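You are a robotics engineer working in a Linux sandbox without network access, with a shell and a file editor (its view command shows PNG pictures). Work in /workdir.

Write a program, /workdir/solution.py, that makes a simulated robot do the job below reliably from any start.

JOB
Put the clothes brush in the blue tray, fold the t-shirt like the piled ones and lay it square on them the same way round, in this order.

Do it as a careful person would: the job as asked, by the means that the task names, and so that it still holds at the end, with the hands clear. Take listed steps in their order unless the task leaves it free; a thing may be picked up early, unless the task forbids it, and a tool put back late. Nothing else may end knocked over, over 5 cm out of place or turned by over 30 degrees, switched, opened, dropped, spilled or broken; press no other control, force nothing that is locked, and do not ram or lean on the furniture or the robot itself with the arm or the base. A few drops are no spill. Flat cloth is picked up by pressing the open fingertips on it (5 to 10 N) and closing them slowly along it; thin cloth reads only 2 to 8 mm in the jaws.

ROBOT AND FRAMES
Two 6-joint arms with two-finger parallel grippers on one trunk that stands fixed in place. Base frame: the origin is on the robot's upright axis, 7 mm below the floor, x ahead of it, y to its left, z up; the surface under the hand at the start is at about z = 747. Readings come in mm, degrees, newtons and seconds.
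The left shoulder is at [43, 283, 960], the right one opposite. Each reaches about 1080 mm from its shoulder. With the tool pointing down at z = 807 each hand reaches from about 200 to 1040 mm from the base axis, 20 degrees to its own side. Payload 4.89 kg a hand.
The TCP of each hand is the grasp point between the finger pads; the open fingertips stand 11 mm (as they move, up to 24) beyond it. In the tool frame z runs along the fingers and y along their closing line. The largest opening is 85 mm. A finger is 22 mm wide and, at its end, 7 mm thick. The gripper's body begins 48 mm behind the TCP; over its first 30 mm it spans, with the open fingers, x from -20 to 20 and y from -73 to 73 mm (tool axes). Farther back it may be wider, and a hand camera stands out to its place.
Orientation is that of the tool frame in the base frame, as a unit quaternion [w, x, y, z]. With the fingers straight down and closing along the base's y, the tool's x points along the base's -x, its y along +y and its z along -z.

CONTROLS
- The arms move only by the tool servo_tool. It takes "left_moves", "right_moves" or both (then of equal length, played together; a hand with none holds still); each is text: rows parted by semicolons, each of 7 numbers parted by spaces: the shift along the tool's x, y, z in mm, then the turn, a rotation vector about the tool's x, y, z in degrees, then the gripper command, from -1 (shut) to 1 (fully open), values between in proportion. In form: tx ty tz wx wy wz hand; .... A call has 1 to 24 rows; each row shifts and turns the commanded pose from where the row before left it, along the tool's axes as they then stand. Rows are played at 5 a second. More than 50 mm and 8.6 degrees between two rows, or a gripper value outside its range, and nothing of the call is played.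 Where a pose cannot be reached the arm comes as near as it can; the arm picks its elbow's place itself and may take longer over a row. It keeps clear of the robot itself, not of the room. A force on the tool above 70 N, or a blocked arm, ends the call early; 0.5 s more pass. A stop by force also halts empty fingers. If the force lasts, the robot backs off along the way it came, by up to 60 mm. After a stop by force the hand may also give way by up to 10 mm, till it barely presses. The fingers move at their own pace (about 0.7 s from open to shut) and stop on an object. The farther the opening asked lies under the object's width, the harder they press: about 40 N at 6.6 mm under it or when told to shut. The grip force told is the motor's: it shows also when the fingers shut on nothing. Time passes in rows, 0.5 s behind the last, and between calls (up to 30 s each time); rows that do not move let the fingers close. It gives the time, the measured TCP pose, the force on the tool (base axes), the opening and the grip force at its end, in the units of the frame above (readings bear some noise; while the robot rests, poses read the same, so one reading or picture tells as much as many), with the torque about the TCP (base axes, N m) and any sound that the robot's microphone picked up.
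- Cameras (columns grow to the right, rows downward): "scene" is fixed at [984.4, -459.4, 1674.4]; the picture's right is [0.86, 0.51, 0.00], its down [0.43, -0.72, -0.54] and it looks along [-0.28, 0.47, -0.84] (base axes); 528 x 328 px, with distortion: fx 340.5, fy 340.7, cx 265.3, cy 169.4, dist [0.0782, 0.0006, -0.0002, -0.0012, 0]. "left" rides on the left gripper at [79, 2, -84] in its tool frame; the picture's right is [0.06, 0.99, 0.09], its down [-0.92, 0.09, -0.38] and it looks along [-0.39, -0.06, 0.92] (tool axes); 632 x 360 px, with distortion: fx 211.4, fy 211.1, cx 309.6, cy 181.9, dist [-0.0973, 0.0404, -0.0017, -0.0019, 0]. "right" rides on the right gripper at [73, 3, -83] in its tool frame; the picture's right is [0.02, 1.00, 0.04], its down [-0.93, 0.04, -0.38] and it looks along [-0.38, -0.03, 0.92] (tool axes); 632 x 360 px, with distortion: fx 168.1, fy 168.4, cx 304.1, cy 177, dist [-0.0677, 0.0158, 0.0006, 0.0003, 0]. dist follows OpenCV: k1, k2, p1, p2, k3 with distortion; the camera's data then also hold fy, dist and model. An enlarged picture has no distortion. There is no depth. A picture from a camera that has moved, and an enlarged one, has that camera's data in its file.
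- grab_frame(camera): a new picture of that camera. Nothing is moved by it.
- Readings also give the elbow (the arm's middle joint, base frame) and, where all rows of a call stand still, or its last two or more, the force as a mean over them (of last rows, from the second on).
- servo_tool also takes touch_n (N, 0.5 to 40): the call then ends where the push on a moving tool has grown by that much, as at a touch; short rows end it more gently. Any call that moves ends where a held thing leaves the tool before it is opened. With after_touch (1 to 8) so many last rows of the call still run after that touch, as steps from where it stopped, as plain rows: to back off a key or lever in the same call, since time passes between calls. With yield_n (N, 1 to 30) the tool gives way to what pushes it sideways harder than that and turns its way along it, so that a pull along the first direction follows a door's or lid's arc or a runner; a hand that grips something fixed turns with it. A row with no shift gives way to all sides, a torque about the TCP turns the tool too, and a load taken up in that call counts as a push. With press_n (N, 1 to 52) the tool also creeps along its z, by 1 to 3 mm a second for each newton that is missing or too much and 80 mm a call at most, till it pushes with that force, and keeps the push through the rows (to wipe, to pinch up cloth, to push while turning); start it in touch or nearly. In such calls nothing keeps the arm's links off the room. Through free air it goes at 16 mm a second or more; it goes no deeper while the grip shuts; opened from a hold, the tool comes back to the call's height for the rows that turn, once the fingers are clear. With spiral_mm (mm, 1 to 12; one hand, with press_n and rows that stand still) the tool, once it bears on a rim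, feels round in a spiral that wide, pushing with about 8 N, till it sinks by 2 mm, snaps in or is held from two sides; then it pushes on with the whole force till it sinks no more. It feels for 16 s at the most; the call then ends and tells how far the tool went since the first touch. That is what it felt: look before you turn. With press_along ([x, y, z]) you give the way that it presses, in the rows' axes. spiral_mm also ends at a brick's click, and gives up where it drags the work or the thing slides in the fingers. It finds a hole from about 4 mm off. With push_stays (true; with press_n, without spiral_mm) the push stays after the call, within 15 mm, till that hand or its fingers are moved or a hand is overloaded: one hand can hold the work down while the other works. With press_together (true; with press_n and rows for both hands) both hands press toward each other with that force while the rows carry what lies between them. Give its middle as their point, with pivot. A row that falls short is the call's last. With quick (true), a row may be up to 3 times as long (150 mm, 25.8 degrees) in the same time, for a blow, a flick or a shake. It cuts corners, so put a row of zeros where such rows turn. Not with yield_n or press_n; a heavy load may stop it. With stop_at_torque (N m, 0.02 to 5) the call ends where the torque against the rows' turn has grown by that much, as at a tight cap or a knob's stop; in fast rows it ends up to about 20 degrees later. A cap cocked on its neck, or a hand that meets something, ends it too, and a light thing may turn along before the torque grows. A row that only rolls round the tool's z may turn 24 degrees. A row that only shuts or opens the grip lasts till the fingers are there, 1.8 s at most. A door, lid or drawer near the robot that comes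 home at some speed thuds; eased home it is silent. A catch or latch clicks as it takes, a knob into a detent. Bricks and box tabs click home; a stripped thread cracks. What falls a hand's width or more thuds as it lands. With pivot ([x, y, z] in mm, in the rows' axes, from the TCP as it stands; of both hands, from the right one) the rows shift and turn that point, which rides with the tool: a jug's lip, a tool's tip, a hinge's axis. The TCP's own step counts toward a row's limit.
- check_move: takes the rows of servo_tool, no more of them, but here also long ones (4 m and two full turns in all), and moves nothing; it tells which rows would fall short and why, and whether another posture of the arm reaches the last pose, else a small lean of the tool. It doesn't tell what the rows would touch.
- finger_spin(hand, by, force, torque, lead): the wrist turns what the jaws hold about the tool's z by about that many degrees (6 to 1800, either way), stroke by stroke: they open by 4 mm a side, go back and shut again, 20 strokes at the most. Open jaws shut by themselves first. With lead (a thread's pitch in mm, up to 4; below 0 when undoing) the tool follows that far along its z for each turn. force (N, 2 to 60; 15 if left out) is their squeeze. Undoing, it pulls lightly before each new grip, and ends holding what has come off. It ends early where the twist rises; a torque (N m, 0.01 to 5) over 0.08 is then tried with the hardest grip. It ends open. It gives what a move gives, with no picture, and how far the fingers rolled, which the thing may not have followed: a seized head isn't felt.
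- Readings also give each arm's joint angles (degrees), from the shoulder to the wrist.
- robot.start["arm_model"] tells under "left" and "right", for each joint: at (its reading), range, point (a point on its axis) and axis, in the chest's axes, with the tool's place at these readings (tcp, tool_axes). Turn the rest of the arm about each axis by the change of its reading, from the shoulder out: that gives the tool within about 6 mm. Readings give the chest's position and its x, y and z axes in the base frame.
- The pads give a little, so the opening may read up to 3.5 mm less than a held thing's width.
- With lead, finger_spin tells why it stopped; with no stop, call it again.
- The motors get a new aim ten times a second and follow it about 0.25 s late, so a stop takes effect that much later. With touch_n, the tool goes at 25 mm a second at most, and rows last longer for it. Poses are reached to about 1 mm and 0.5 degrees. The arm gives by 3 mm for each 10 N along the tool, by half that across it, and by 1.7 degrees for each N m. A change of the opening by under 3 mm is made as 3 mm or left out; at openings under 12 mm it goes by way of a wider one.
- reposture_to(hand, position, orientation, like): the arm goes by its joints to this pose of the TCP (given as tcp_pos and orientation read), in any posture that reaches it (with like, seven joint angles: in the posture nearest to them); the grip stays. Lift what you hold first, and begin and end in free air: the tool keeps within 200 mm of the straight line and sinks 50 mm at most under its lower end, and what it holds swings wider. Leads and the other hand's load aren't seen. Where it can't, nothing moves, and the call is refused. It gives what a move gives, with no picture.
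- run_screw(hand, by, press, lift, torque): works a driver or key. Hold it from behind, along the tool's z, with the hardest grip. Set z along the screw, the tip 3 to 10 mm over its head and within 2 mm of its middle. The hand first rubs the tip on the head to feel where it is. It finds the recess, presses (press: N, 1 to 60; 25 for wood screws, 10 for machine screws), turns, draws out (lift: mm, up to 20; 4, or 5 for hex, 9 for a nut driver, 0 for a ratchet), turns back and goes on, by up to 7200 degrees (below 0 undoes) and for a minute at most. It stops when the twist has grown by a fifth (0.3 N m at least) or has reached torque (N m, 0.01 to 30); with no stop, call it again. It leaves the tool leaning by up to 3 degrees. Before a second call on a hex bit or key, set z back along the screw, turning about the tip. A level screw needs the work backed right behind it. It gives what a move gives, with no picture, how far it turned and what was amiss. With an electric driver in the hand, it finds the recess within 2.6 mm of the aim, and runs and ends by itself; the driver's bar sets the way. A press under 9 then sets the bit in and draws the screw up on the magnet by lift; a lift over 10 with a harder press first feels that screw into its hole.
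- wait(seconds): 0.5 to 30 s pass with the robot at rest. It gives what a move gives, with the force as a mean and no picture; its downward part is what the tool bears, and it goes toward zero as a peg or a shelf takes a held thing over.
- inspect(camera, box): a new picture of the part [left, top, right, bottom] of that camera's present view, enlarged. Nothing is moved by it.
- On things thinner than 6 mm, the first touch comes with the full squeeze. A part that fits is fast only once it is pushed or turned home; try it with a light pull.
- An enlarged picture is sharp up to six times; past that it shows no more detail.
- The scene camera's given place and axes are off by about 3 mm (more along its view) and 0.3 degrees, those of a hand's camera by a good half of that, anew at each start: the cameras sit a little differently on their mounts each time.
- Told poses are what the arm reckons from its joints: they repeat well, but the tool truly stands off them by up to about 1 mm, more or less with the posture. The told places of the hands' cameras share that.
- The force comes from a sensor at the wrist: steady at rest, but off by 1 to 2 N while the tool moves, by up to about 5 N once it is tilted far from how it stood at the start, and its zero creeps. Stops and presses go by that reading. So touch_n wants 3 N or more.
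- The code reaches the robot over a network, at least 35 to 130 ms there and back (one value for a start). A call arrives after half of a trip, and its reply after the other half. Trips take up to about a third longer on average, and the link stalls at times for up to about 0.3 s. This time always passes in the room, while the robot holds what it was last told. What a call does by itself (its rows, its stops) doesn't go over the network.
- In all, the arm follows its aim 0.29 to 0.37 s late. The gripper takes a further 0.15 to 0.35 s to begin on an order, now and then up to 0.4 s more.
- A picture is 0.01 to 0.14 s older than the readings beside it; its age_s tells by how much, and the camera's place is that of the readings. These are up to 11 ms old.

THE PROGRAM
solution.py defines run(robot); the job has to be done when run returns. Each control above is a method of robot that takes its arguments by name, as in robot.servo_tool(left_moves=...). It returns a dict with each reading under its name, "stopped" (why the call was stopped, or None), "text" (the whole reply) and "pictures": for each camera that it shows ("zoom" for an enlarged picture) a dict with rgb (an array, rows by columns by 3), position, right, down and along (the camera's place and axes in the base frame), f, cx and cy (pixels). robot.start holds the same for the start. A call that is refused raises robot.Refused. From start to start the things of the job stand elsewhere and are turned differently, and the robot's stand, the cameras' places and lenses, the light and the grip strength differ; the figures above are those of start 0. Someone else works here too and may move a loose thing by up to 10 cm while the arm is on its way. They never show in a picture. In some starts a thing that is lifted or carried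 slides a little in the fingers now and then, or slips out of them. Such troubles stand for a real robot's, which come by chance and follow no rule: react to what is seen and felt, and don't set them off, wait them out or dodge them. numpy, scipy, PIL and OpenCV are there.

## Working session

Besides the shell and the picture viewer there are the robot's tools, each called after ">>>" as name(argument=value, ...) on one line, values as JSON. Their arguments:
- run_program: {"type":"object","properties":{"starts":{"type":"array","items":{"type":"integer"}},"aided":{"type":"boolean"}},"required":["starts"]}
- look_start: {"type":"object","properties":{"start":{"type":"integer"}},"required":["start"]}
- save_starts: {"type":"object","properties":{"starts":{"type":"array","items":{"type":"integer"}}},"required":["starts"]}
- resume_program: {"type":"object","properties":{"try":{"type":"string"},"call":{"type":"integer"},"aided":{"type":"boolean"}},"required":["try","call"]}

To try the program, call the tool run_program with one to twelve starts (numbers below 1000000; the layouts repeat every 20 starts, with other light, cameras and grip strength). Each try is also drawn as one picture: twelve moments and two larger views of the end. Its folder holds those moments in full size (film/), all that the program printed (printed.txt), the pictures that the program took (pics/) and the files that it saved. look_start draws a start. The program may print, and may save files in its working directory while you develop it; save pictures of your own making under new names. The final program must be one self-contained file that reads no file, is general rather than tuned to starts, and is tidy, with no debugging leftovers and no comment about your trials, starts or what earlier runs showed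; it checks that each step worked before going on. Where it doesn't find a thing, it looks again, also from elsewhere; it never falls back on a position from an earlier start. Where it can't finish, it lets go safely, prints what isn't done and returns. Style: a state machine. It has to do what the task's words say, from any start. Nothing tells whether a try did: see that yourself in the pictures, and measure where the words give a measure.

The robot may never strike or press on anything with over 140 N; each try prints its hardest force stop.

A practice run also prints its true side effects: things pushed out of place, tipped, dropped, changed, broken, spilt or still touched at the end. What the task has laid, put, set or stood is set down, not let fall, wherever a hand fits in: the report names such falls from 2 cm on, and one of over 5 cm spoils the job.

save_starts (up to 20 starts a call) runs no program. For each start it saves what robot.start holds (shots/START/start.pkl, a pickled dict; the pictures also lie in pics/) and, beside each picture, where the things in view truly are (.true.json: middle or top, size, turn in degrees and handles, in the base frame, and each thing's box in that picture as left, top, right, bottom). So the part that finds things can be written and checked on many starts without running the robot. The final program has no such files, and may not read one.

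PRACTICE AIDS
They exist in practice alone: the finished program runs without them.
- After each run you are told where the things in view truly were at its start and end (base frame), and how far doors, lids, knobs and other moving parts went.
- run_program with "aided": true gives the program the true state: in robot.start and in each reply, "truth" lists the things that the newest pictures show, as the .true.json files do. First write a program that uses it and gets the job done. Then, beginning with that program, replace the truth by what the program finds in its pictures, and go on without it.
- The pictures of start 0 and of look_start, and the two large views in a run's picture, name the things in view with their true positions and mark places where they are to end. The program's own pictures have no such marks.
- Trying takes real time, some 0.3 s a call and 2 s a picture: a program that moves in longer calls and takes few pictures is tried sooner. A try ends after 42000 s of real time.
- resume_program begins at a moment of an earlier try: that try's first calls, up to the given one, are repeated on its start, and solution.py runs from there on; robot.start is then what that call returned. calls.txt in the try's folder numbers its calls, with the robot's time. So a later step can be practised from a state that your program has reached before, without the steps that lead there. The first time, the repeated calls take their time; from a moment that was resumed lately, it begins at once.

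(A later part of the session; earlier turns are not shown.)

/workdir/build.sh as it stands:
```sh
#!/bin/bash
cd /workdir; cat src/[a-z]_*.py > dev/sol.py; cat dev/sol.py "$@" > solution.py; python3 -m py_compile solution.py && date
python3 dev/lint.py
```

```bash
cd /workdir && ./build.sh && wc -l solution.py && cat src/a_head.py src/b_arms.py
```

```text
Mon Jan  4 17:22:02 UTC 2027
1335 solution.py
"""Put the clothes brush in the tray, fold the t-shirt and lay it on the pile.

The shirt lies print up and has to end print up, so every fold goes under: both
hands pinch the fold line, lift it until the loose part hangs, and lay the doubled
cloth down again. The two sides are folded first, then the length. The folded shirt
is carried by its last fold, laid on the pile and patted square.
Lengths are in mm, angles in degrees, places in the base frame.
"""
import itertools
import re
from collections import Counter, namedtuple

import cv2
import numpy as np
from scipy import ndimage, optimize
from scipy.spatial.transform import Rotation

HANDS = ("left", "right")
SIDE = {"left": 1, "right": -1}
OTHER = {"left": "right", "right": "left"}
UP = np.array([0.0, 0.0, 1.0])
WIDE_OPEN = 85.0
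ROOM = 55.0  # that a pose should leave the arms
TRAVEL_HEIGHT = 120.0  # of the TCPs above the table

# The flat shirt in its own axes: from the middle of the hem to the collar, and to the left.
HALF_OUTLINE = [(0, 181), (285, 183), (275, 218), (374, 281), (443, 172), (482, 73), (495, 60), (482, 34)]
# The print as blocks round the middle of the chest: from, to (along), from, to (across), darkness.
PRINT = [(8, 15, -9, 9, 0.4), (-14, 7, -15, 15, 1.0), (-21, -16, -27, 27, 0.7),
         (-43, -21, 17, 21, 0.3), (-43, -21, -21, -17, 0.3), (-65, -43, -17, 17, 1.0),
         (-93, -76, 15, 50, 0.5), (-93, -76, -50, 4, 0.55), (-107, -100, -33, 33, 0.35)]
FOLDED = np.array([244.0, 215.0])
PILED_MIDDLE = (-2.0, -6.0)  # of a piled shirt, from the middle of its chest
NEAT = 25.0  # how far the folded shirt's edges may lie from the pile's
BRUSH = np.array([140.0, 44.0, 35.0])
TRAY = np.array([210.0, 120.0, 24.0])

BRUSH_GRIP, BRUSH_GAP = 33.0, 72.0  # the TCP above the brush's foot, and the opening that comes down round it
CARRY_LOW, CARRY_HIGH = 44.0, 105.0  # the carried brush's foot above the table: clear of the tray, of the pile
CLOTH = 4.0  # thickness of the flat shirt
STROKE = 6.5  # the fingertips above the table where they stroke a turned-over part back
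HEM_FARTHEST = 500.0  # with the hem farther ahead than this, the shoulders are hard to reach
PINCH_GAP, CROSS_GAP = 30.0, 64.0  # the openings that a pinch starts from: on the flat shirt, across the folded sides
HEM_PINCH, SHOULDER_PINCH = (25.0, 100.0), (445.0, 97.0)  # where a side fold is pinched
SIDE_LIFT = 138.0  # the side hangs free, but the sleeve's end stays down and so is folded back on itself
CROSS_PINCH = (245.0, 52.0)  # where the cross fold is pinched
# The cross fold's way up (toward the collar, height). Drawn along, the hem half keeps the side folds shut.
PEEL = [(90.0, 130.0), (185.0, 232.0)]
HANG = 225.0  # the doubled shirt below the fingertips
LANDING, LAID_AT, LAID_HEIGHT = 104.0, -75.0, 30.0  # the cross fold's way down, from the middle of where it is laid
TIPPED_AT, TIPPED_HEIGHT = -124.0, 33.0  # where the opened fingers then tip the pinched roll over to
PACKET_AT = 326.0  # the middle of the folded shirt on the table, from where the hem was
PACKET_PINCH, PACKET_SWING = -100.0, 6.0  # where it is pinched, from its middle, and the fingers' lean there
# The fingertips that pat the sides in, from the middle of the pile's top: along; across from and to; height.
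PAT_AT, PAT_FROM, PAT_TO, PAT_HEIGHT = 50.0, 162.0, 101.0, 4.0
PAT_GAP = 50.0


class Failure(Exception):
    """The job can't go on."""


class Setback(Exception):
    """A step went wrong; it is worth letting go and looking afresh."""


class TooTight(Setback):
    """The arms can't follow a plan; the next one has to leave them more room."""


# ---------------------------------------------------------------- geometry

Pose = namedtuple("Pose", "pos rot gap")


def unit(v):
    return np.asarray(v, float) / max(np.linalg.norm(v), 1e-9)


def wrap(angle, period=360.0):
    return (angle + period / 2) % period - period / 2


def heading(v):
    return float(np.degrees(np.arctan2(v[1], v[0])))


def direction(yaw):
    return np.array([np.cos(np.radians(yaw)), np.sin(np.radians(yaw)), 0.0])


def turn(axis, angle):
    return Rotation.from_rotvec(unit(axis) * angle, degrees=True).as_matrix()


def leaned(rot, toward, angle):
    """The tool swung so that its fingers point more along the level direction `toward`."""
    return turn(np.cross(toward, UP), angle) @ rot


def tool_down(yaw=0.0):
    """Fingers down and closing across the direction `yaw`, with the camera behind them."""
    return turn(UP, yaw) @ np.diag([-1.0, 1.0, -1.0])


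def tip_length(gap):
    """How far the fingertips stand beyond the TCP at this opening."""
    return float(np.interp(gap, [0, 20, 35, 50, 70, 85], [24.0, 23.6, 22.4, 20.4, 16.0, 11.0]))


def tips_at(point, rot, gap):
    """The pose with the middle of the fingertips over this point and their lowest edge level with it."""
    edge = 11 * abs(rot[2, 0]) + gap / 2 * abs(rot[2, 1])
    return Pose(np.asarray(point, float) - tip_length(gap) * rot[:, 2] + edge * UP, rot, gap)


def tips_of(pose):
    return pose.pos + tip_length(pose.gap) * pose.rot[:, 2]


def shifted(pose, shift):
    return pose._replace(pos=pose.pos + shift)


def lifted(station, height):
    return {hand: shifted(pose, height * UP) for hand, pose in station.items()}


def turn_between(a, b):
    return Rotation.from_matrix(a.rot.T @ b.rot).as_rotvec(degrees=True)


def between(a, b, part):
    rot = a.rot @ Rotation.from_rotvec(turn_between(a, b) * part, degrees=True).as_matrix()
    return Pose(a.pos + (b.pos - a.pos) * part, rot, b.gap)


class Frame:
    """Level axes at a place: `along` the direction `yaw`, and `across` it to the left."""

    def __init__(self, x, y, z, yaw=0.0):
        self.origin = np.array([x, y, z], float)
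        self.yaw = wrap(float(yaw))
        self.along, self.across = direction(yaw), direction(yaw + 90)

    def at(self, a=0.0, b=0.0, height=0.0):
        a, b, height = (np.asarray(v, float)[..., None] for v in (a, b, height))
        return self.origin + a * self.along + b * self.across + height * UP

    def local(self, point):
        return (np.asarray(point) - self.origin) @ np.array([self.along, self.across]).T

    def moved(self, a=0.0, b=0.0, height=0.0, yaw=0.0):
        return Frame(*self.at(a, b, height), self.yaw + yaw)


# ---------------------------------------------------------------- the arms

def segment_distances(first, second):
    """Clearances between two lists of capsules (end, end, radius), each with each."""
    p, q, r = (np.array(v)[:, None] for v in zip(*first))
    s, t, w = (np.array(v)[None] for v in zip(*second))
    u, v, d = q - p, t - s, p - s
    uu, vv, uv, ud, vd = ((x * y).sum(-1) for x, y in ((u, u), (v, v), (u, v), (u, d), (v, d)))
    i = np.clip((uv * vd - vv * ud) / np.maximum(uu * vv - uv * uv, 1e-6), 0, 1)
    j = np.clip((uv * i + vd) / vv, 0, 1)
    i = np.clip((uv * j - ud) / uu, 0, 1)
    return np.linalg.norm(d + i[..., None] * u - j[..., None] * v, axis=-1) - r - w


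class Body:
    """A capsule model of both arms that tells how much room a pair of poses leaves."""

    UPPER, FORE, OFFSET, WRIST, TOOL = 425.0, 392.0, 134.0, 100.0, 242.0

    def __init__(self, start):
        chest = np.array(start["chest position"], float)
        self.base = {h: chest + start["arm_model"][h]["point"][0] for h in HANDS}
        self.mast = [(chest + [-40, 0, -200], chest + [-40, 0, 900], 60.0)]
        self.things = {}
        self.floor = 0.0  # the height that the TCPs travel above
        self.wanted = ROOM

    def avoid(self, name, frame, size):
        """Keep the wrists and their cameras off a box that stands on this frame."""
        radius = size[2] / 2
        a, b = size[0] / 2 - radius, size[1] / 2 - radius
        self.things[name] = [(frame.at(-a, y, radius), frame.at(a, y, radius), radius)
                             for y in np.linspace(-b, b, 5)]

    def arm(self, hand, pose):
        """The arm's capsules, and its room against its reach, its joints' ends and itself."""
        base, side = self.base[hand], SIDE[hand]
        x, y, z = pose.rot.T
        wrist3 = pose.pos - self.TOOL * z
        out = np.hypot(*(wrist3 - base)[:2])
        yaw = heading(wrist3 - base) + side * np.degrees(np.arcsin(min(self.OFFSET / out, 1.0)))
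        ahead, normal = direction(yaw), direction(yaw + 90)
        inward = -side * normal
        link = unit(np.cross(z, normal))
        wrist2 = wrist3 - self.WRIST * link
        far, high = (wrist2 - base) @ ahead, (wrist2 - base) @ UP
        span = np.hypot(far, high)
        bend = (span ** 2 + self.UPPER ** 2 - self.FORE ** 2) / (2 * self.UPPER * span)
        rise = np.arctan2(high, far) + np.arccos(np.clip(bend, -1, 1))
        elbow = base + self.UPPER * (np.cos(rise) * ahead + np.sin(rise) * UP)
        wrist1 = wrist2 - 127 * inward
        roll = np.degrees(np.arctan2(y @ link, -x @ link))
        spread = (22 + 0.35 * pose.gap) * y
        capsules = [(base - 160 * UP, base + 20 * UP, 65), (base, base + 150 * inward, 62),
                    (base + 138 * inward, elbow + 138 * inward, 52), (elbow, elbow + 150 * inward, 60),
                    (elbow, wrist1, 42), (wrist1 - 15 * inward, wrist2, 42),
                    (wrist2 - 20 * link, wrist3, 42), (wrist3 - 20 * z, pose.pos - 85 * z, 44),
                    (pose.pos - 105 * z - 45 * x, pose.pos - 92 * z + 82 * x, 27),
                    (pose.pos - 48 * z - spread, pose.pos - 48 * z + spread, 22),
                    (pose.pos - 48 * z, pose.pos + 5 * z, 20)]
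        own = segment_distances(capsules[:3] + self.mast, capsules[6:]).min()
        wrist = segment_distances(capsules[4:5], capsules[8:]).min()
        room = min(self.UPPER + self.FORE - span, span - 125, out - self.OFFSET - 20, own, wrist + 20,
                   3 * (170 - abs(roll)), 500 * (0.95 - abs(z @ normal)))
        for thing in self.things.values():
            room = min(room, segment_distances(thing, capsules[7:9]).min() + self.wanted - 15)
        return capsules, room

    def room(self, station):
        """The least room (mm) at a station, with a hand that it leaves out parked; below zero it can't be taken."""
        (left, left_room), (right, right_room) = (self.arm(hand, station.get(hand) or parked(hand)) for hand in HANDS)
        return min(left_room, right_room, segment_distances(left, right).min())

    def room_along(self, stations):
        """The least room on straight ways through these stations (poses of both hands)."""
        room = np.inf
        for a, b in zip(stations, stations[1:]):
            count = 1 + int(max(np.linalg.norm(a[h].pos - b[h].pos) / 70
                                + np.linalg.norm(turn_between(a[h], b[h])) / 30 for h in b))
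            for part in np.arange(1, count + 1) / count:
                room = min(room, self.room({h: between(a[h], b[h], part) for h in b}))
        return room

    def raised(self, station):
        return {hand: shifted(pose, max(self.floor - pose.pos[2], 0) * UP) for hand, pose in station.items()}

    def room_for(self, plan):
        """The least room at a plan's stations, and on the way down to the first and up from the last."""
        room = np.inf
        for station in (*plan, self.raised(plan[0]), self.raised(plan[-1])):
            room = min(room, self.room(station))
            if room < 0:
                break
        return room

    def ranked(self, plans, room_of=None):
        """The plans (lists of stations) that leave full room in their order, then the others, the roomiest first."""
        tight = []
        for plan in plans:
            room = (room_of or self.room_for)(plan)
            if room >= self.wanted:
                yield plan
            else:
                tight.append((round(room / 2), plan))
        for _, plan in sorted(tight, key=lambda entry: -entry[0]):
            yield plan

    def choose(self, plans, room_of=None):
        return next(self.ranked(plans, room_of))


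def parked(hand):
    """A pose high on the hand's own side that leaves the table to the other arm."""
    return Pose(np.array([400.0, 640.0 * SIDE[hand], 1200.0]), tool_down(), WIDE_OPEN)


class Arms:
    """Moves the hands through stations: poses by hand, reached together along straight lines."""

    def __init__(self, robot):
        self.robot = robot
        self.reading = dict(robot.start)
        self.body = Body(robot.start)
        self.aim = {hand: self.measured(hand) for hand in HANDS}

    def measured(self, hand):
        w, x, y, z = self.reading[f"{hand}_orientation"]
        return Pose(np.array(self.reading[f"{hand}_tcp_pos"], float),
                    Rotation.from_quat([x, y, z, w]).as_matrix(), self.gap(hand))

    def gap(self, hand):
        return float(self.reading[f"{hand}_finger_gap"])

    def holds(self, hand):
        return self.aim[hand].gap == 0 and self.gap(hand) > 1.2

    def rows_text(self, rows):
        text = {}
        for hand in rows[0]:
            poses = [self.aim[hand]] + [row[hand] for row in rows]
            numbers = [(*(b.pos - a.pos) @ a.rot, *turn_between(a, b), np.clip(2 * b.gap / WIDE_OPEN - 1, -1, 1))
                       for a, b in zip(poses, poses[1:])]
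            text[f"{hand}_moves"] = "; ".join(" ".join(f"{n:.3f}" for n in row) for row in numbers)
        return text

    def play(self, rows, **options):
        """Play rows (a station each). Gives why the robot stopped early, or None."""
        for first in range(0, len(rows), 24):
            part = rows[first:first + 24]
            reply = self.robot.servo_tool(**self.rows_text(part), **options)
            self.reading.update(reply)
            short = False
            for hand, wanted in part[-1].items():
                pose = self.measured(hand)._replace(gap=wanted.gap)
                off = max(np.linalg.norm(pose.pos - wanted.pos), 2 * np.linalg.norm(turn_between(pose, wanted)))
                if reply["stopped"] or "press_n" in options or off > 6:
                    push = max(-np.dot(self.reading[f"{hand}_contact_force"], pose.rot[:, 2]), 0)
                    wanted = shifted(pose, 0.3 * push * pose.rot[:, 2])
                self.aim[hand] = wanted
                short |= off > 15 and "press_n" not in options
            if reply["stopped"]:
                return reply["stopped"]
            if short:
                raise TooTight("an arm fell short of its pose")
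        return None

    def rest(self):
        self.reading.update(self.robot.wait(seconds=0.8))

    def rows(self, stations, step):
        now, rows = {hand: self.aim[hand] for station in stations for hand in station}, []
        for station in stations:
            goal = {**now, **station}
            count = 1 + int(max(max(np.linalg.norm(goal[h].pos - now[h].pos) / step,
                                    np.linalg.norm(turn_between(now[h], goal[h])) / 8) for h in now))
            rows += [{h: between(now[h], goal[h], (i + 1) / count) for h in now} for i in range(count)]
            now = goal
        return rows

    def move(self, *stations, step=48.0, **options):
        """Go through the stations at `step` mm a row."""
        stopped = self.play(self.rows(stations, step), **options)
        if stopped:
            raise Setback(stopped)

    def touch(self, station, force=4.0, step=2.5):
        """Creep toward a station. Tells whether something was met on the way."""
        return self.play(self.rows([station], step), touch_n=force) is not None

    def grip(self, hands, *gaps, **options):
        self.move(*({hand: self.aim[hand]._replace(gap=gap) for hand in hands} for gap in gaps), **options)

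    def shortfall(self, stations):
        """By how much the robot says it would fall short on a way through these stations."""
        text = self.robot.check_move(**self.rows_text(stations))["text"]
        if "fall short" not in text:
            return 0.0
        figures = re.findall(r"short by ([0-9.]+) mm and ([0-9.]+) deg", text)
        return max((max(float(shift), 2 * float(angle)) for shift, angle in figures), default=np.inf)

    def travel(self, goals):
        """Go to the goals, high enough on the way and with the arms making way for each other."""
        body = self.body
        begin, end = body.raised(self.aim), body.raised({**self.aim, **goals})
        aside = {h: Pose(np.array([480, 380 * SIDE[h], body.floor + 120]), tool_down(), end[h].gap) for h in HANDS}
        routes = [[]] + [[{**begin, h: end[h]}] for h in HANDS]
        for h in HANDS:
            routes += [[{h: aside[h], OTHER[h]: between(begin[OTHER[h]], end[OTHER[h]], 0.5)}]]
        for h in HANDS:
            middle = between(begin[h], end[h], 0.5)
            routes += [[{**end, h: middle._replace(rot=turn(UP, 180) @ middle.rot)}]]
        routes += [[aside]]
        for h in HANDS:
            routes += [[{**begin, h: aside[h]}, {**end, h: aside[h]}]]
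        for h, k in itertools.product(HANDS, HANDS):
            routes += [[{**begin, h: aside[h]}, aside, {**end, k: aside[k]}]]
        spare = body.wanted - min(ROOM, body.room(begin), body.room(end)) + 2
        ranked = body.ranked(([begin, *via, end] for via in routes), lambda route: body.room_along(route) + spare)
        checked = []
        for route in itertools.islice(ranked, 6):
            checked.append((self.shortfall([*route, {**end, **goals}]), route))
            if not checked[-1][0]:
                break
        short, route = min(checked, key=lambda entry: entry[0])
        if short > 14:
            raise TooTight("the arms have no free way there")
        self.move(*route, goals)
        self.aim = {hand: self.measured(hand)._replace(gap=self.aim[hand].gap) for hand in HANDS}
```

```bash
cd /workdir && cat src/g_job.py
```

```text
# ---------------------------------------------------------------- the job

class Job:
    """The state machine: each state is a method that returns the next one, the last one None."""

    SURVEY_SPOTS = [(560, 50), (720, 250), (560, -200), (720, -100), (480, 350), (380, 0)]
    STEPS = ["put the brush in the tray", "fold the t-shirt", "lay it square on the pile"]
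    MOST_SETBACKS = 8

    def __init__(self, robot):
        self.robot = robot
        self.arms = Arms(robot)
        self.body = self.arms.body
        self.eyes = Eyes(robot, self.arms)
        self.note_table(747.0)
        self.views = []
        self.shirt = self.packet = self.brush = self.tray = self.pile = None
        self.plan = self.brush_goal = self.first_hem = None
        self.folded, self.flaps, self.tries = [], [], Counter()
        self.side, self.pat_at, self.way_back = -1, PAT_AT, []
        self.steps_done, self.resume = 0, self.survey

    def run(self):
        state = self.survey
        while state:
            try:
                state = state()
            except (Setback, self.robot.Refused) as setback:
                print(f"{state.__name__}: {setback}")
                if not self.may_try("recover", self.MOST_SETBACKS):
                    raise Failure("too many steps went wrong") from setback
                self.body.wanted += 12 * isinstance(setback, TooTight)
                state = self.recover

    # ---- helpers

    def note_table(self, height):
        self.table, self.body.floor = height, height + TRAVEL_HEIGHT

    def may_try(self, what, most):
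        self.tries[what] += 1
        return self.tries[what] <= most

    def search(self, name, finder, views):
        """Look for a thing in the given views, then from one survey spot after the other."""
        found = finder(views) if views else None
        for x, y in self.SURVEY_SPOTS:
            if found is None:
                self.views = self.eyes.look_with_both(np.array([x, y, self.table]), (350, 700), 590, 250)
                found = finder(self.views)
        if found is None:
            raise Failure(f"I can't find the {name}")
        return found

    def locate(self, name, finder, last_seen):
        """Look closely at where a thing was last seen; if it isn't there, search for it and look closely again."""
        for _ in range(3):
            if last_seen is None:
                last_seen = self.search(name, lambda views: finder(views, None), self.views)
            found = finder(self.eyes.look_with_one(last_seen.origin, 170, 380), last_seen.origin)
            if found is not None and np.linalg.norm(last_seen.local(found.origin)) < 50:
                return found
            last_seen, self.views = found, []
        raise Failure(f"I can't make out the {name}")

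    def find_pile(self, views, near):
        chest = find_print(views, self.pile.origin[2] if self.pile else self.table + 58, near, self.shirt.at(340))
        return chest and chest.moved(*PILED_MIDDLE)

    def note_pile(self, pile):
        self.pile, height = pile, max(pile.origin[2] - self.table, 40)
        self.body.avoid("pile", pile.moved(height=-height), [*FOLDED, height + 5])

    def feel(self, above):
        """The height at which shut fingertips meet something below this station, or None."""
        hand = next(iter(above))
        self.arms.travel(above)
        touched = any(self.arms.touch({hand: shifted(above[hand], -depth * UP)}, step=step)
                      for depth, step in ((36, 4.0), (85, 1.0)))
        height = tips_of(self.arms.measured(hand))[2]
        self.arms.move(above)
        return height if touched else None

    def approach(self, plan):
        """Hover over a plan's beginning, and make sure that the arms can follow it."""
        if self.body.room_for(plan) < ROOM / 3:
            raise Setback("that is out of the arms' reach")
        self.arms.travel(lifted(plan[0], 40))
        if self.arms.shortfall(plan) > 4 + (self.body.wanted - ROOM) / 3:
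            raise TooTight("the arms would fall short")
        return plan

    def stuck_flap(self):
        """A turned-over part that reaches a fold line; those farther out fall open when their side hangs."""
        return next((flap for flap in self.flaps if flap.area > 8000
                     or abs(self.shirt.local(flap.crease.at(-flap.depth))[1]) < SHOULDER_PINCH[1] + 15), None)

    def pinch(self, station, force, place, outline):
        """Pinch up the cloth under both hands, if it still fills the outline in which it was seen."""
        views = [self.eyes.take(hand) for hand in HANDS]
        bare = bare_area(views, "yellow", place.moved(height=CLOTH), outline, 16)
        if bare > 1500 + sum(flap.area for flap in self.flaps) / 2 and self.may_try("aim at the shirt", 3):
            raise Setback("the t-shirt is no longer where I aimed")
        self.arms.move(station, step=20)
        for wider in (0, 12):
            gap = station["left"].gap + wider
            self.arms.grip(HANDS, gap, gap, *np.linspace(gap, 0, 2 + int(gap / 18)), press_n=force)
            if all(self.arms.holds(hand) for hand in HANDS):
                return
            self.arms.move({hand: shifted(pose, 6 * UP)._replace(gap=gap + 12) for hand, pose in station.items()})
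        raise Setback("the pinch caught no cloth")

    def plan_stacking(self):
        return plan_laying(self.body, self.packet.moved(PACKET_PINCH), PACKET_SWING, self.pile)

    def lift_across(self, plan, place, outline):
        """Pinch the shirt across its width, and bring it hanging to where the plan lays it down."""
        self.plan = self.approach(plan)
        across, *way_up, over_goal, _ = plan
        self.pinch(across, 8, place, outline)
        self.arms.move(*way_up, step=25)
        self.arms.move(over_goal, step=30)
        self.way_back = way_up[-1:]
        if not all(self.arms.holds(hand) for hand in HANDS):
            raise Setback("the t-shirt has left the fingers")

    def lay_down(self, goal):
        """Land the hanging shirt's ends, draw it back flat over the goal, and let go."""
        over_goal, laid = self.plan[-2:]
        self.way_back = [laid]
        self.arms.move(over_goal, lifted(over_goal, -43), laid, step=20)
        self.arms.touch(lifted(laid, 5 - LAID_HEIGHT), 4, 4)
        self.release(HANDS, *plan_tipping(self.body, goal, laid))

    def release(self, hands, *way_out):
        """Open just enough to let go, and leave by the given stations or else straight up."""
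        self.way_back, self.body.wanted = [], ROOM
        opened = {hand: self.arms.aim[hand]._replace(gap=min(self.arms.gap(hand) + 24, WIDE_OPEN)) for hand in hands}
        self.arms.move(opened)
        if way_out:
            self.arms.move(lifted(opened, 6), *way_out, step=10)
        else:
            self.arms.move(lifted(opened, 70), step=25)

    def let_go(self):
        """Set down whatever the hands hold."""
        self.arms.rest()
        way, self.way_back = self.way_back, []
        hands = [hand for hand in HANDS if self.arms.holds(hand)]
        if hands:
            self.arms.play(self.arms.rows(way, 25))
            station = {hand: self.arms.aim[hand] for hand in hands}
            drop = min(tips_of(pose)[2] for pose in station.values()) - self.table - CLOTH
            self.arms.touch(lifted(station, -drop), 5, 5)
            self.release(hands)

    # ---- states: getting to know the place

    def survey(self):
        self.shirt = self.search("t-shirt", lambda views: find_shirt(views, self.table, free_height=True), [])
        self.first_hem = self.shirt.origin[0]
        self.note_table(self.shirt.origin[2])
        self.note_pile(self.search("pile", lambda views: self.find_pile(views, None), self.views))
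        return self.feel_table

    def feel_table(self):
        for b, a in itertools.product((-230, 230), (220, 140, 60)):
            hand, spot = "left" if b > 0 else "right", self.shirt.at(a, b)
            above = {hand: tips_at(spot + 50 * UP, tool_down(), 0), OTHER[hand]: parked(OTHER[hand])}
            chart = work_chart(self.table + 10, 6, spot, 30)
            taken = any(chart.layer(self.views, name)[0].max() > 0.5 for name in ("yellow", "brown", "blue"))
            if taken or self.body.room(above) < ROOM / 2:
                continue
            height = self.feel(above)
            if height is not None and abs(height - self.table) < 18:
                self.note_table(height)
                self.resume = self.look_for_brush
                return self.look_for_brush
        raise Setback("I can't feel the table")

    # ---- states: the brush

    def look_for_brush(self):
        self.tray = self.locate("tray", lambda views, near: find_tray(views, self.table, near), self.tray)
        self.body.avoid("tray", self.tray, TRAY)
        self.brush = self.locate("brush", lambda views, near: find_brush(views, self.table, near), self.brush)
        corners = self.tray.local(self.brush.at(*box_outline(BRUSH).T))
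        if (np.abs(corners) < TRAY[:2] / 2).all():
            self.steps_done, self.resume = 1, self.examine_shirt
            return self.examine_shirt
        return self.aim_at_brush

    def aim_at_brush(self):
        """Come down over the brush. Where no one hand reaches both it and the tray, it is set down between them."""
        for self.brush_goal in (self.tray, self.shirt.moved(200)):
            self.plan = plan_brush(self.body, self.brush, self.brush_goal)
            if self.body.room_for(self.plan) >= ROOM - 10:
                break
        hand, = self.plan[0]
        self.arms.travel({**self.plan[1], OTHER[hand]: parked(OTHER[hand])})
        views = [self.eyes.take(hand)]
        self.arms.move(lifted(self.plan[0], 32), step=25)
        views.append(self.eyes.take(hand))
        if not all(lies_there(view, self.brush) for view in views) and self.may_try("aim at the brush", 3):
            raise Setback("the brush is no longer where I aimed")
        return self.grasp_brush

    def grasp_brush(self):
        (hand, pose), = self.plan[0].items()
        if self.arms.touch({hand: pose}, 6, 5):  # narrower, the fingers may pass inside the tray's rim
            narrow = {hand: pose._replace(gap=BRUSH[1] + 10)}
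            self.arms.move(lifted({hand: pose}, 32), lifted(narrow, 32))
            if self.arms.touch(narrow, 6, 5) and tips_of(self.arms.measured(hand))[2] > self.table + TRAY[2] + 4:
                raise Setback("the fingers met something beside the brush")
        self.arms.grip([hand], BRUSH[1] + 10, 0, 0)
        if not BRUSH[2] - 8 < self.arms.gap(hand) < BRUSH[1] + 10:
            raise Setback("the brush isn't in the fingers")
        return self.carry_brush

    def carry_brush(self):
        (hand, end), = self.plan[-1].items()
        self.brush = None
        way = plan_carry(self.body, hand, self.arms.aim[hand], end, self.pile, self.table)
        self.arms.move(way[0], step=15)
        self.arms.move(*way[1:], step=35)
        self.way_back = way[::-1]
        if self.brush_goal is self.tray:
            bare = bare_area([self.eyes.take(hand)], "blue", self.tray.moved(height=TRAY[2] - 5), box_outline(TRAY), 10)
            if bare > 1000 and self.may_try("aim at the tray", 2):
                raise Setback("the tray is no longer where I aimed")
        return self.set_brush_down

    def set_brush_down(self):
        (hand, end), = self.plan[-1].items()
        below = {hand: shifted(end, -10 * UP)._replace(gap=0)}
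        touched = self.arms.holds(hand) and self.arms.touch(below, 5, 2)
        if touched and self.arms.measured(hand).pos[2] > end.pos[2] + 10:
            self.arms.touch(below, 12, 2)  # levels a brush that has tilted in the fingers
        if not self.arms.holds(hand):
            raise Setback("the brush has left the fingers")
        if not touched or self.arms.measured(hand).pos[2] > end.pos[2] + TRAY[2] - 5:
            raise Setback("the brush hasn't come down where it should")
        self.release([hand])
        self.brush = Frame(*end.pos[:2], self.table)
        return self.look_for_brush

    # ---- states: the shirt

    def examine_shirt(self):
        self.views = self.eyes.look_with_both(self.shirt.at(250), (285, 330), 600)
        self.shirt = self.search("t-shirt", lambda views: find_shirt(views, self.table, self.folded,
                                                                     self.shirt.at(250), self.pile), self.views)
        self.flaps = find_flaps(self.views, self.shirt, self.folded)
        if self.shirt.origin[0] > max(HEM_FARTHEST, self.first_hem + 40) and self.may_try("draw", 2):
            return self.draw_back
        if not self.folded and self.tries["stroke"] < 3 and self.stuck_flap():
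            return self.stroke_flap
        for self.side in (-1, 1):
            if self.side not in self.folded or sticking_out(self.views, self.shirt, self.side, self.pile) > 1200:
                return self.fold_side
        return self.fold_across

    def draw_back(self):
        """Pull a shirt that has been pushed away back to where it lay; any nearer, the table may end."""
        on_hem, *way = self.approach(plan_draw(self.body, self.shirt, self.shirt.origin[0] - self.first_hem - 15))
        self.pinch(on_hem, 7, self.shirt, shirt_outline(self.folded))
        self.arms.move(*way, step=15)
        self.release(HANDS)
        return self.examine_shirt

    def stroke_flap(self):
        begin, end = self.approach(plan_stroke(self.body, self.stuck_flap()))
        self.tries["stroke"] += 1
        self.arms.move(begin, step=15)
        self.arms.move(end, step=20)
        return self.examine_shirt

    def fold_side(self):
        on_line, raised, laid = self.approach(plan_side_fold(self.body, self.shirt, self.side))
        if not self.may_try("side fold", 7):
            raise Failure("a side of the t-shirt won't stay folded")
        self.pinch(on_line, 7, self.shirt, shirt_outline(self.folded))
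        self.folded, self.way_back = list({*self.folded, self.side}), [lifted(laid, 10)]
        self.arms.move(raised, step=35)
        self.arms.move(laid, step=30)
        self.release(HANDS)
        return self.examine_shirt

    def fold_across(self):
        self.packet = self.shirt.moved(PACKET_AT)
        plan = plan_laying(self.body, self.shirt.moved(CROSS_PINCH[0]), 0, self.packet)
        self.lift_across(plan, self.shirt, shirt_outline(self.folded))
        self.resume = self.examine_packet
        self.lay_down(self.packet)
        return self.examine_packet

    # ---- states: from the table to the pile

    def examine_packet(self):
        self.packet = self.locate("folded t-shirt",
                                  lambda views, near: find_packet(views, self.table, near, self.pile), self.packet)
        self.steps_done = 2
        return self.examine_pile

    def examine_pile(self):
        pile = self.locate("pile", self.find_pile, self.pile)
        hand = "left" if pile.origin[1] > 0 else "right"
        height = self.feel({hand: tips_at(pile.at(height=66), tool_down(), 0), OTHER[hand]: parked(OTHER[hand])})
        if height is None:
            raise Setback("I can't feel the pile")
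        self.note_pile(Frame(*pile.origin[:2], height, pile.yaw))
        return self.lift_packet

    def lift_packet(self):
        self.lift_across(self.plan_stacking(), self.packet, box_outline(FOLDED - [10, 30]))
        return self.lay_packet

    def lay_packet(self):
        pile = self.find_pile([self.eyes.take(hand) for hand in HANDS], self.pile.origin)
        if pile and max(np.linalg.norm(self.pile.local(pile.origin)), 2 * abs(wrap(pile.yaw - self.pile.yaw))) > 12:
            self.note_pile(Frame(*pile.origin[:2], self.pile.origin[2], pile.yaw))
            self.plan = self.plan_stacking()
        self.resume = self.check_pile
        self.body.floor = self.pile.origin[2] + TRAVEL_HEIGHT - 10
        self.lay_down(self.pile)
        return self.pat_sides

    def pat_sides(self):
        beside, against = self.approach(plan_pat(self.body, self.pile, self.pat_at))
        if self.arms.touch(beside, 5, 5):
            raise Setback("the fingers met something beside the pile")
        self.arms.touch(against, 12, 5)
        self.arms.move(lifted(beside, 3), step=12)
        return self.check_pile

    def check_pile(self):
        for height in (380, 480):
            views = self.eyes.look_with_one(self.pile.origin, 180, height)
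            chest = find_print(views, self.pile.origin[2] + 22, self.pile.origin)
            if chest:
                break
        else:
            raise Failure("the t-shirt's front doesn't show on the pile")
        places = covered_places(views, self.pile)
        overhang = np.abs(places) - FOLDED / 2
        if overhang[:, 1].max() > 14 and self.may_try("pat", 2):
            self.pat_at = np.clip(places[overhang[:, 1] > overhang[:, 1].max() - 3, 0].mean(), -75, 70)
            return self.pat_sides
        off = max(overhang.max(), *np.abs(self.pile.local(chest.origin)))
        if off > NEAT or abs(wrap(chest.yaw - self.pile.yaw)) > 12:
            if not self.may_try("lay again", 1):
                raise Failure("the t-shirt lies askew on the pile")
            self.packet, self.pat_at = Frame(*chest.origin[:2], self.pile.origin[2], chest.yaw), PAT_AT
            return self.lift_packet
        self.steps_done, self.resume = 3, self.finish
        return self.finish

    def finish(self):
        self.arms.travel({hand: parked(hand) for hand in HANDS})

    def recover(self):
        self.let_go()
        self.views = []
        return self.resume


def run(robot):
    job = Job(robot)
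    try:
        job.run()
    except Failure as failure:
        print(f"Stopped: {failure}. Not done: {', '.join(job.STEPS[job.steps_done:])}.")
        try:
            job.let_go()
            job.finish()
        except (Setback, robot.Refused) as setback:
            print(f"The hands may not be clear: {setback}")
```

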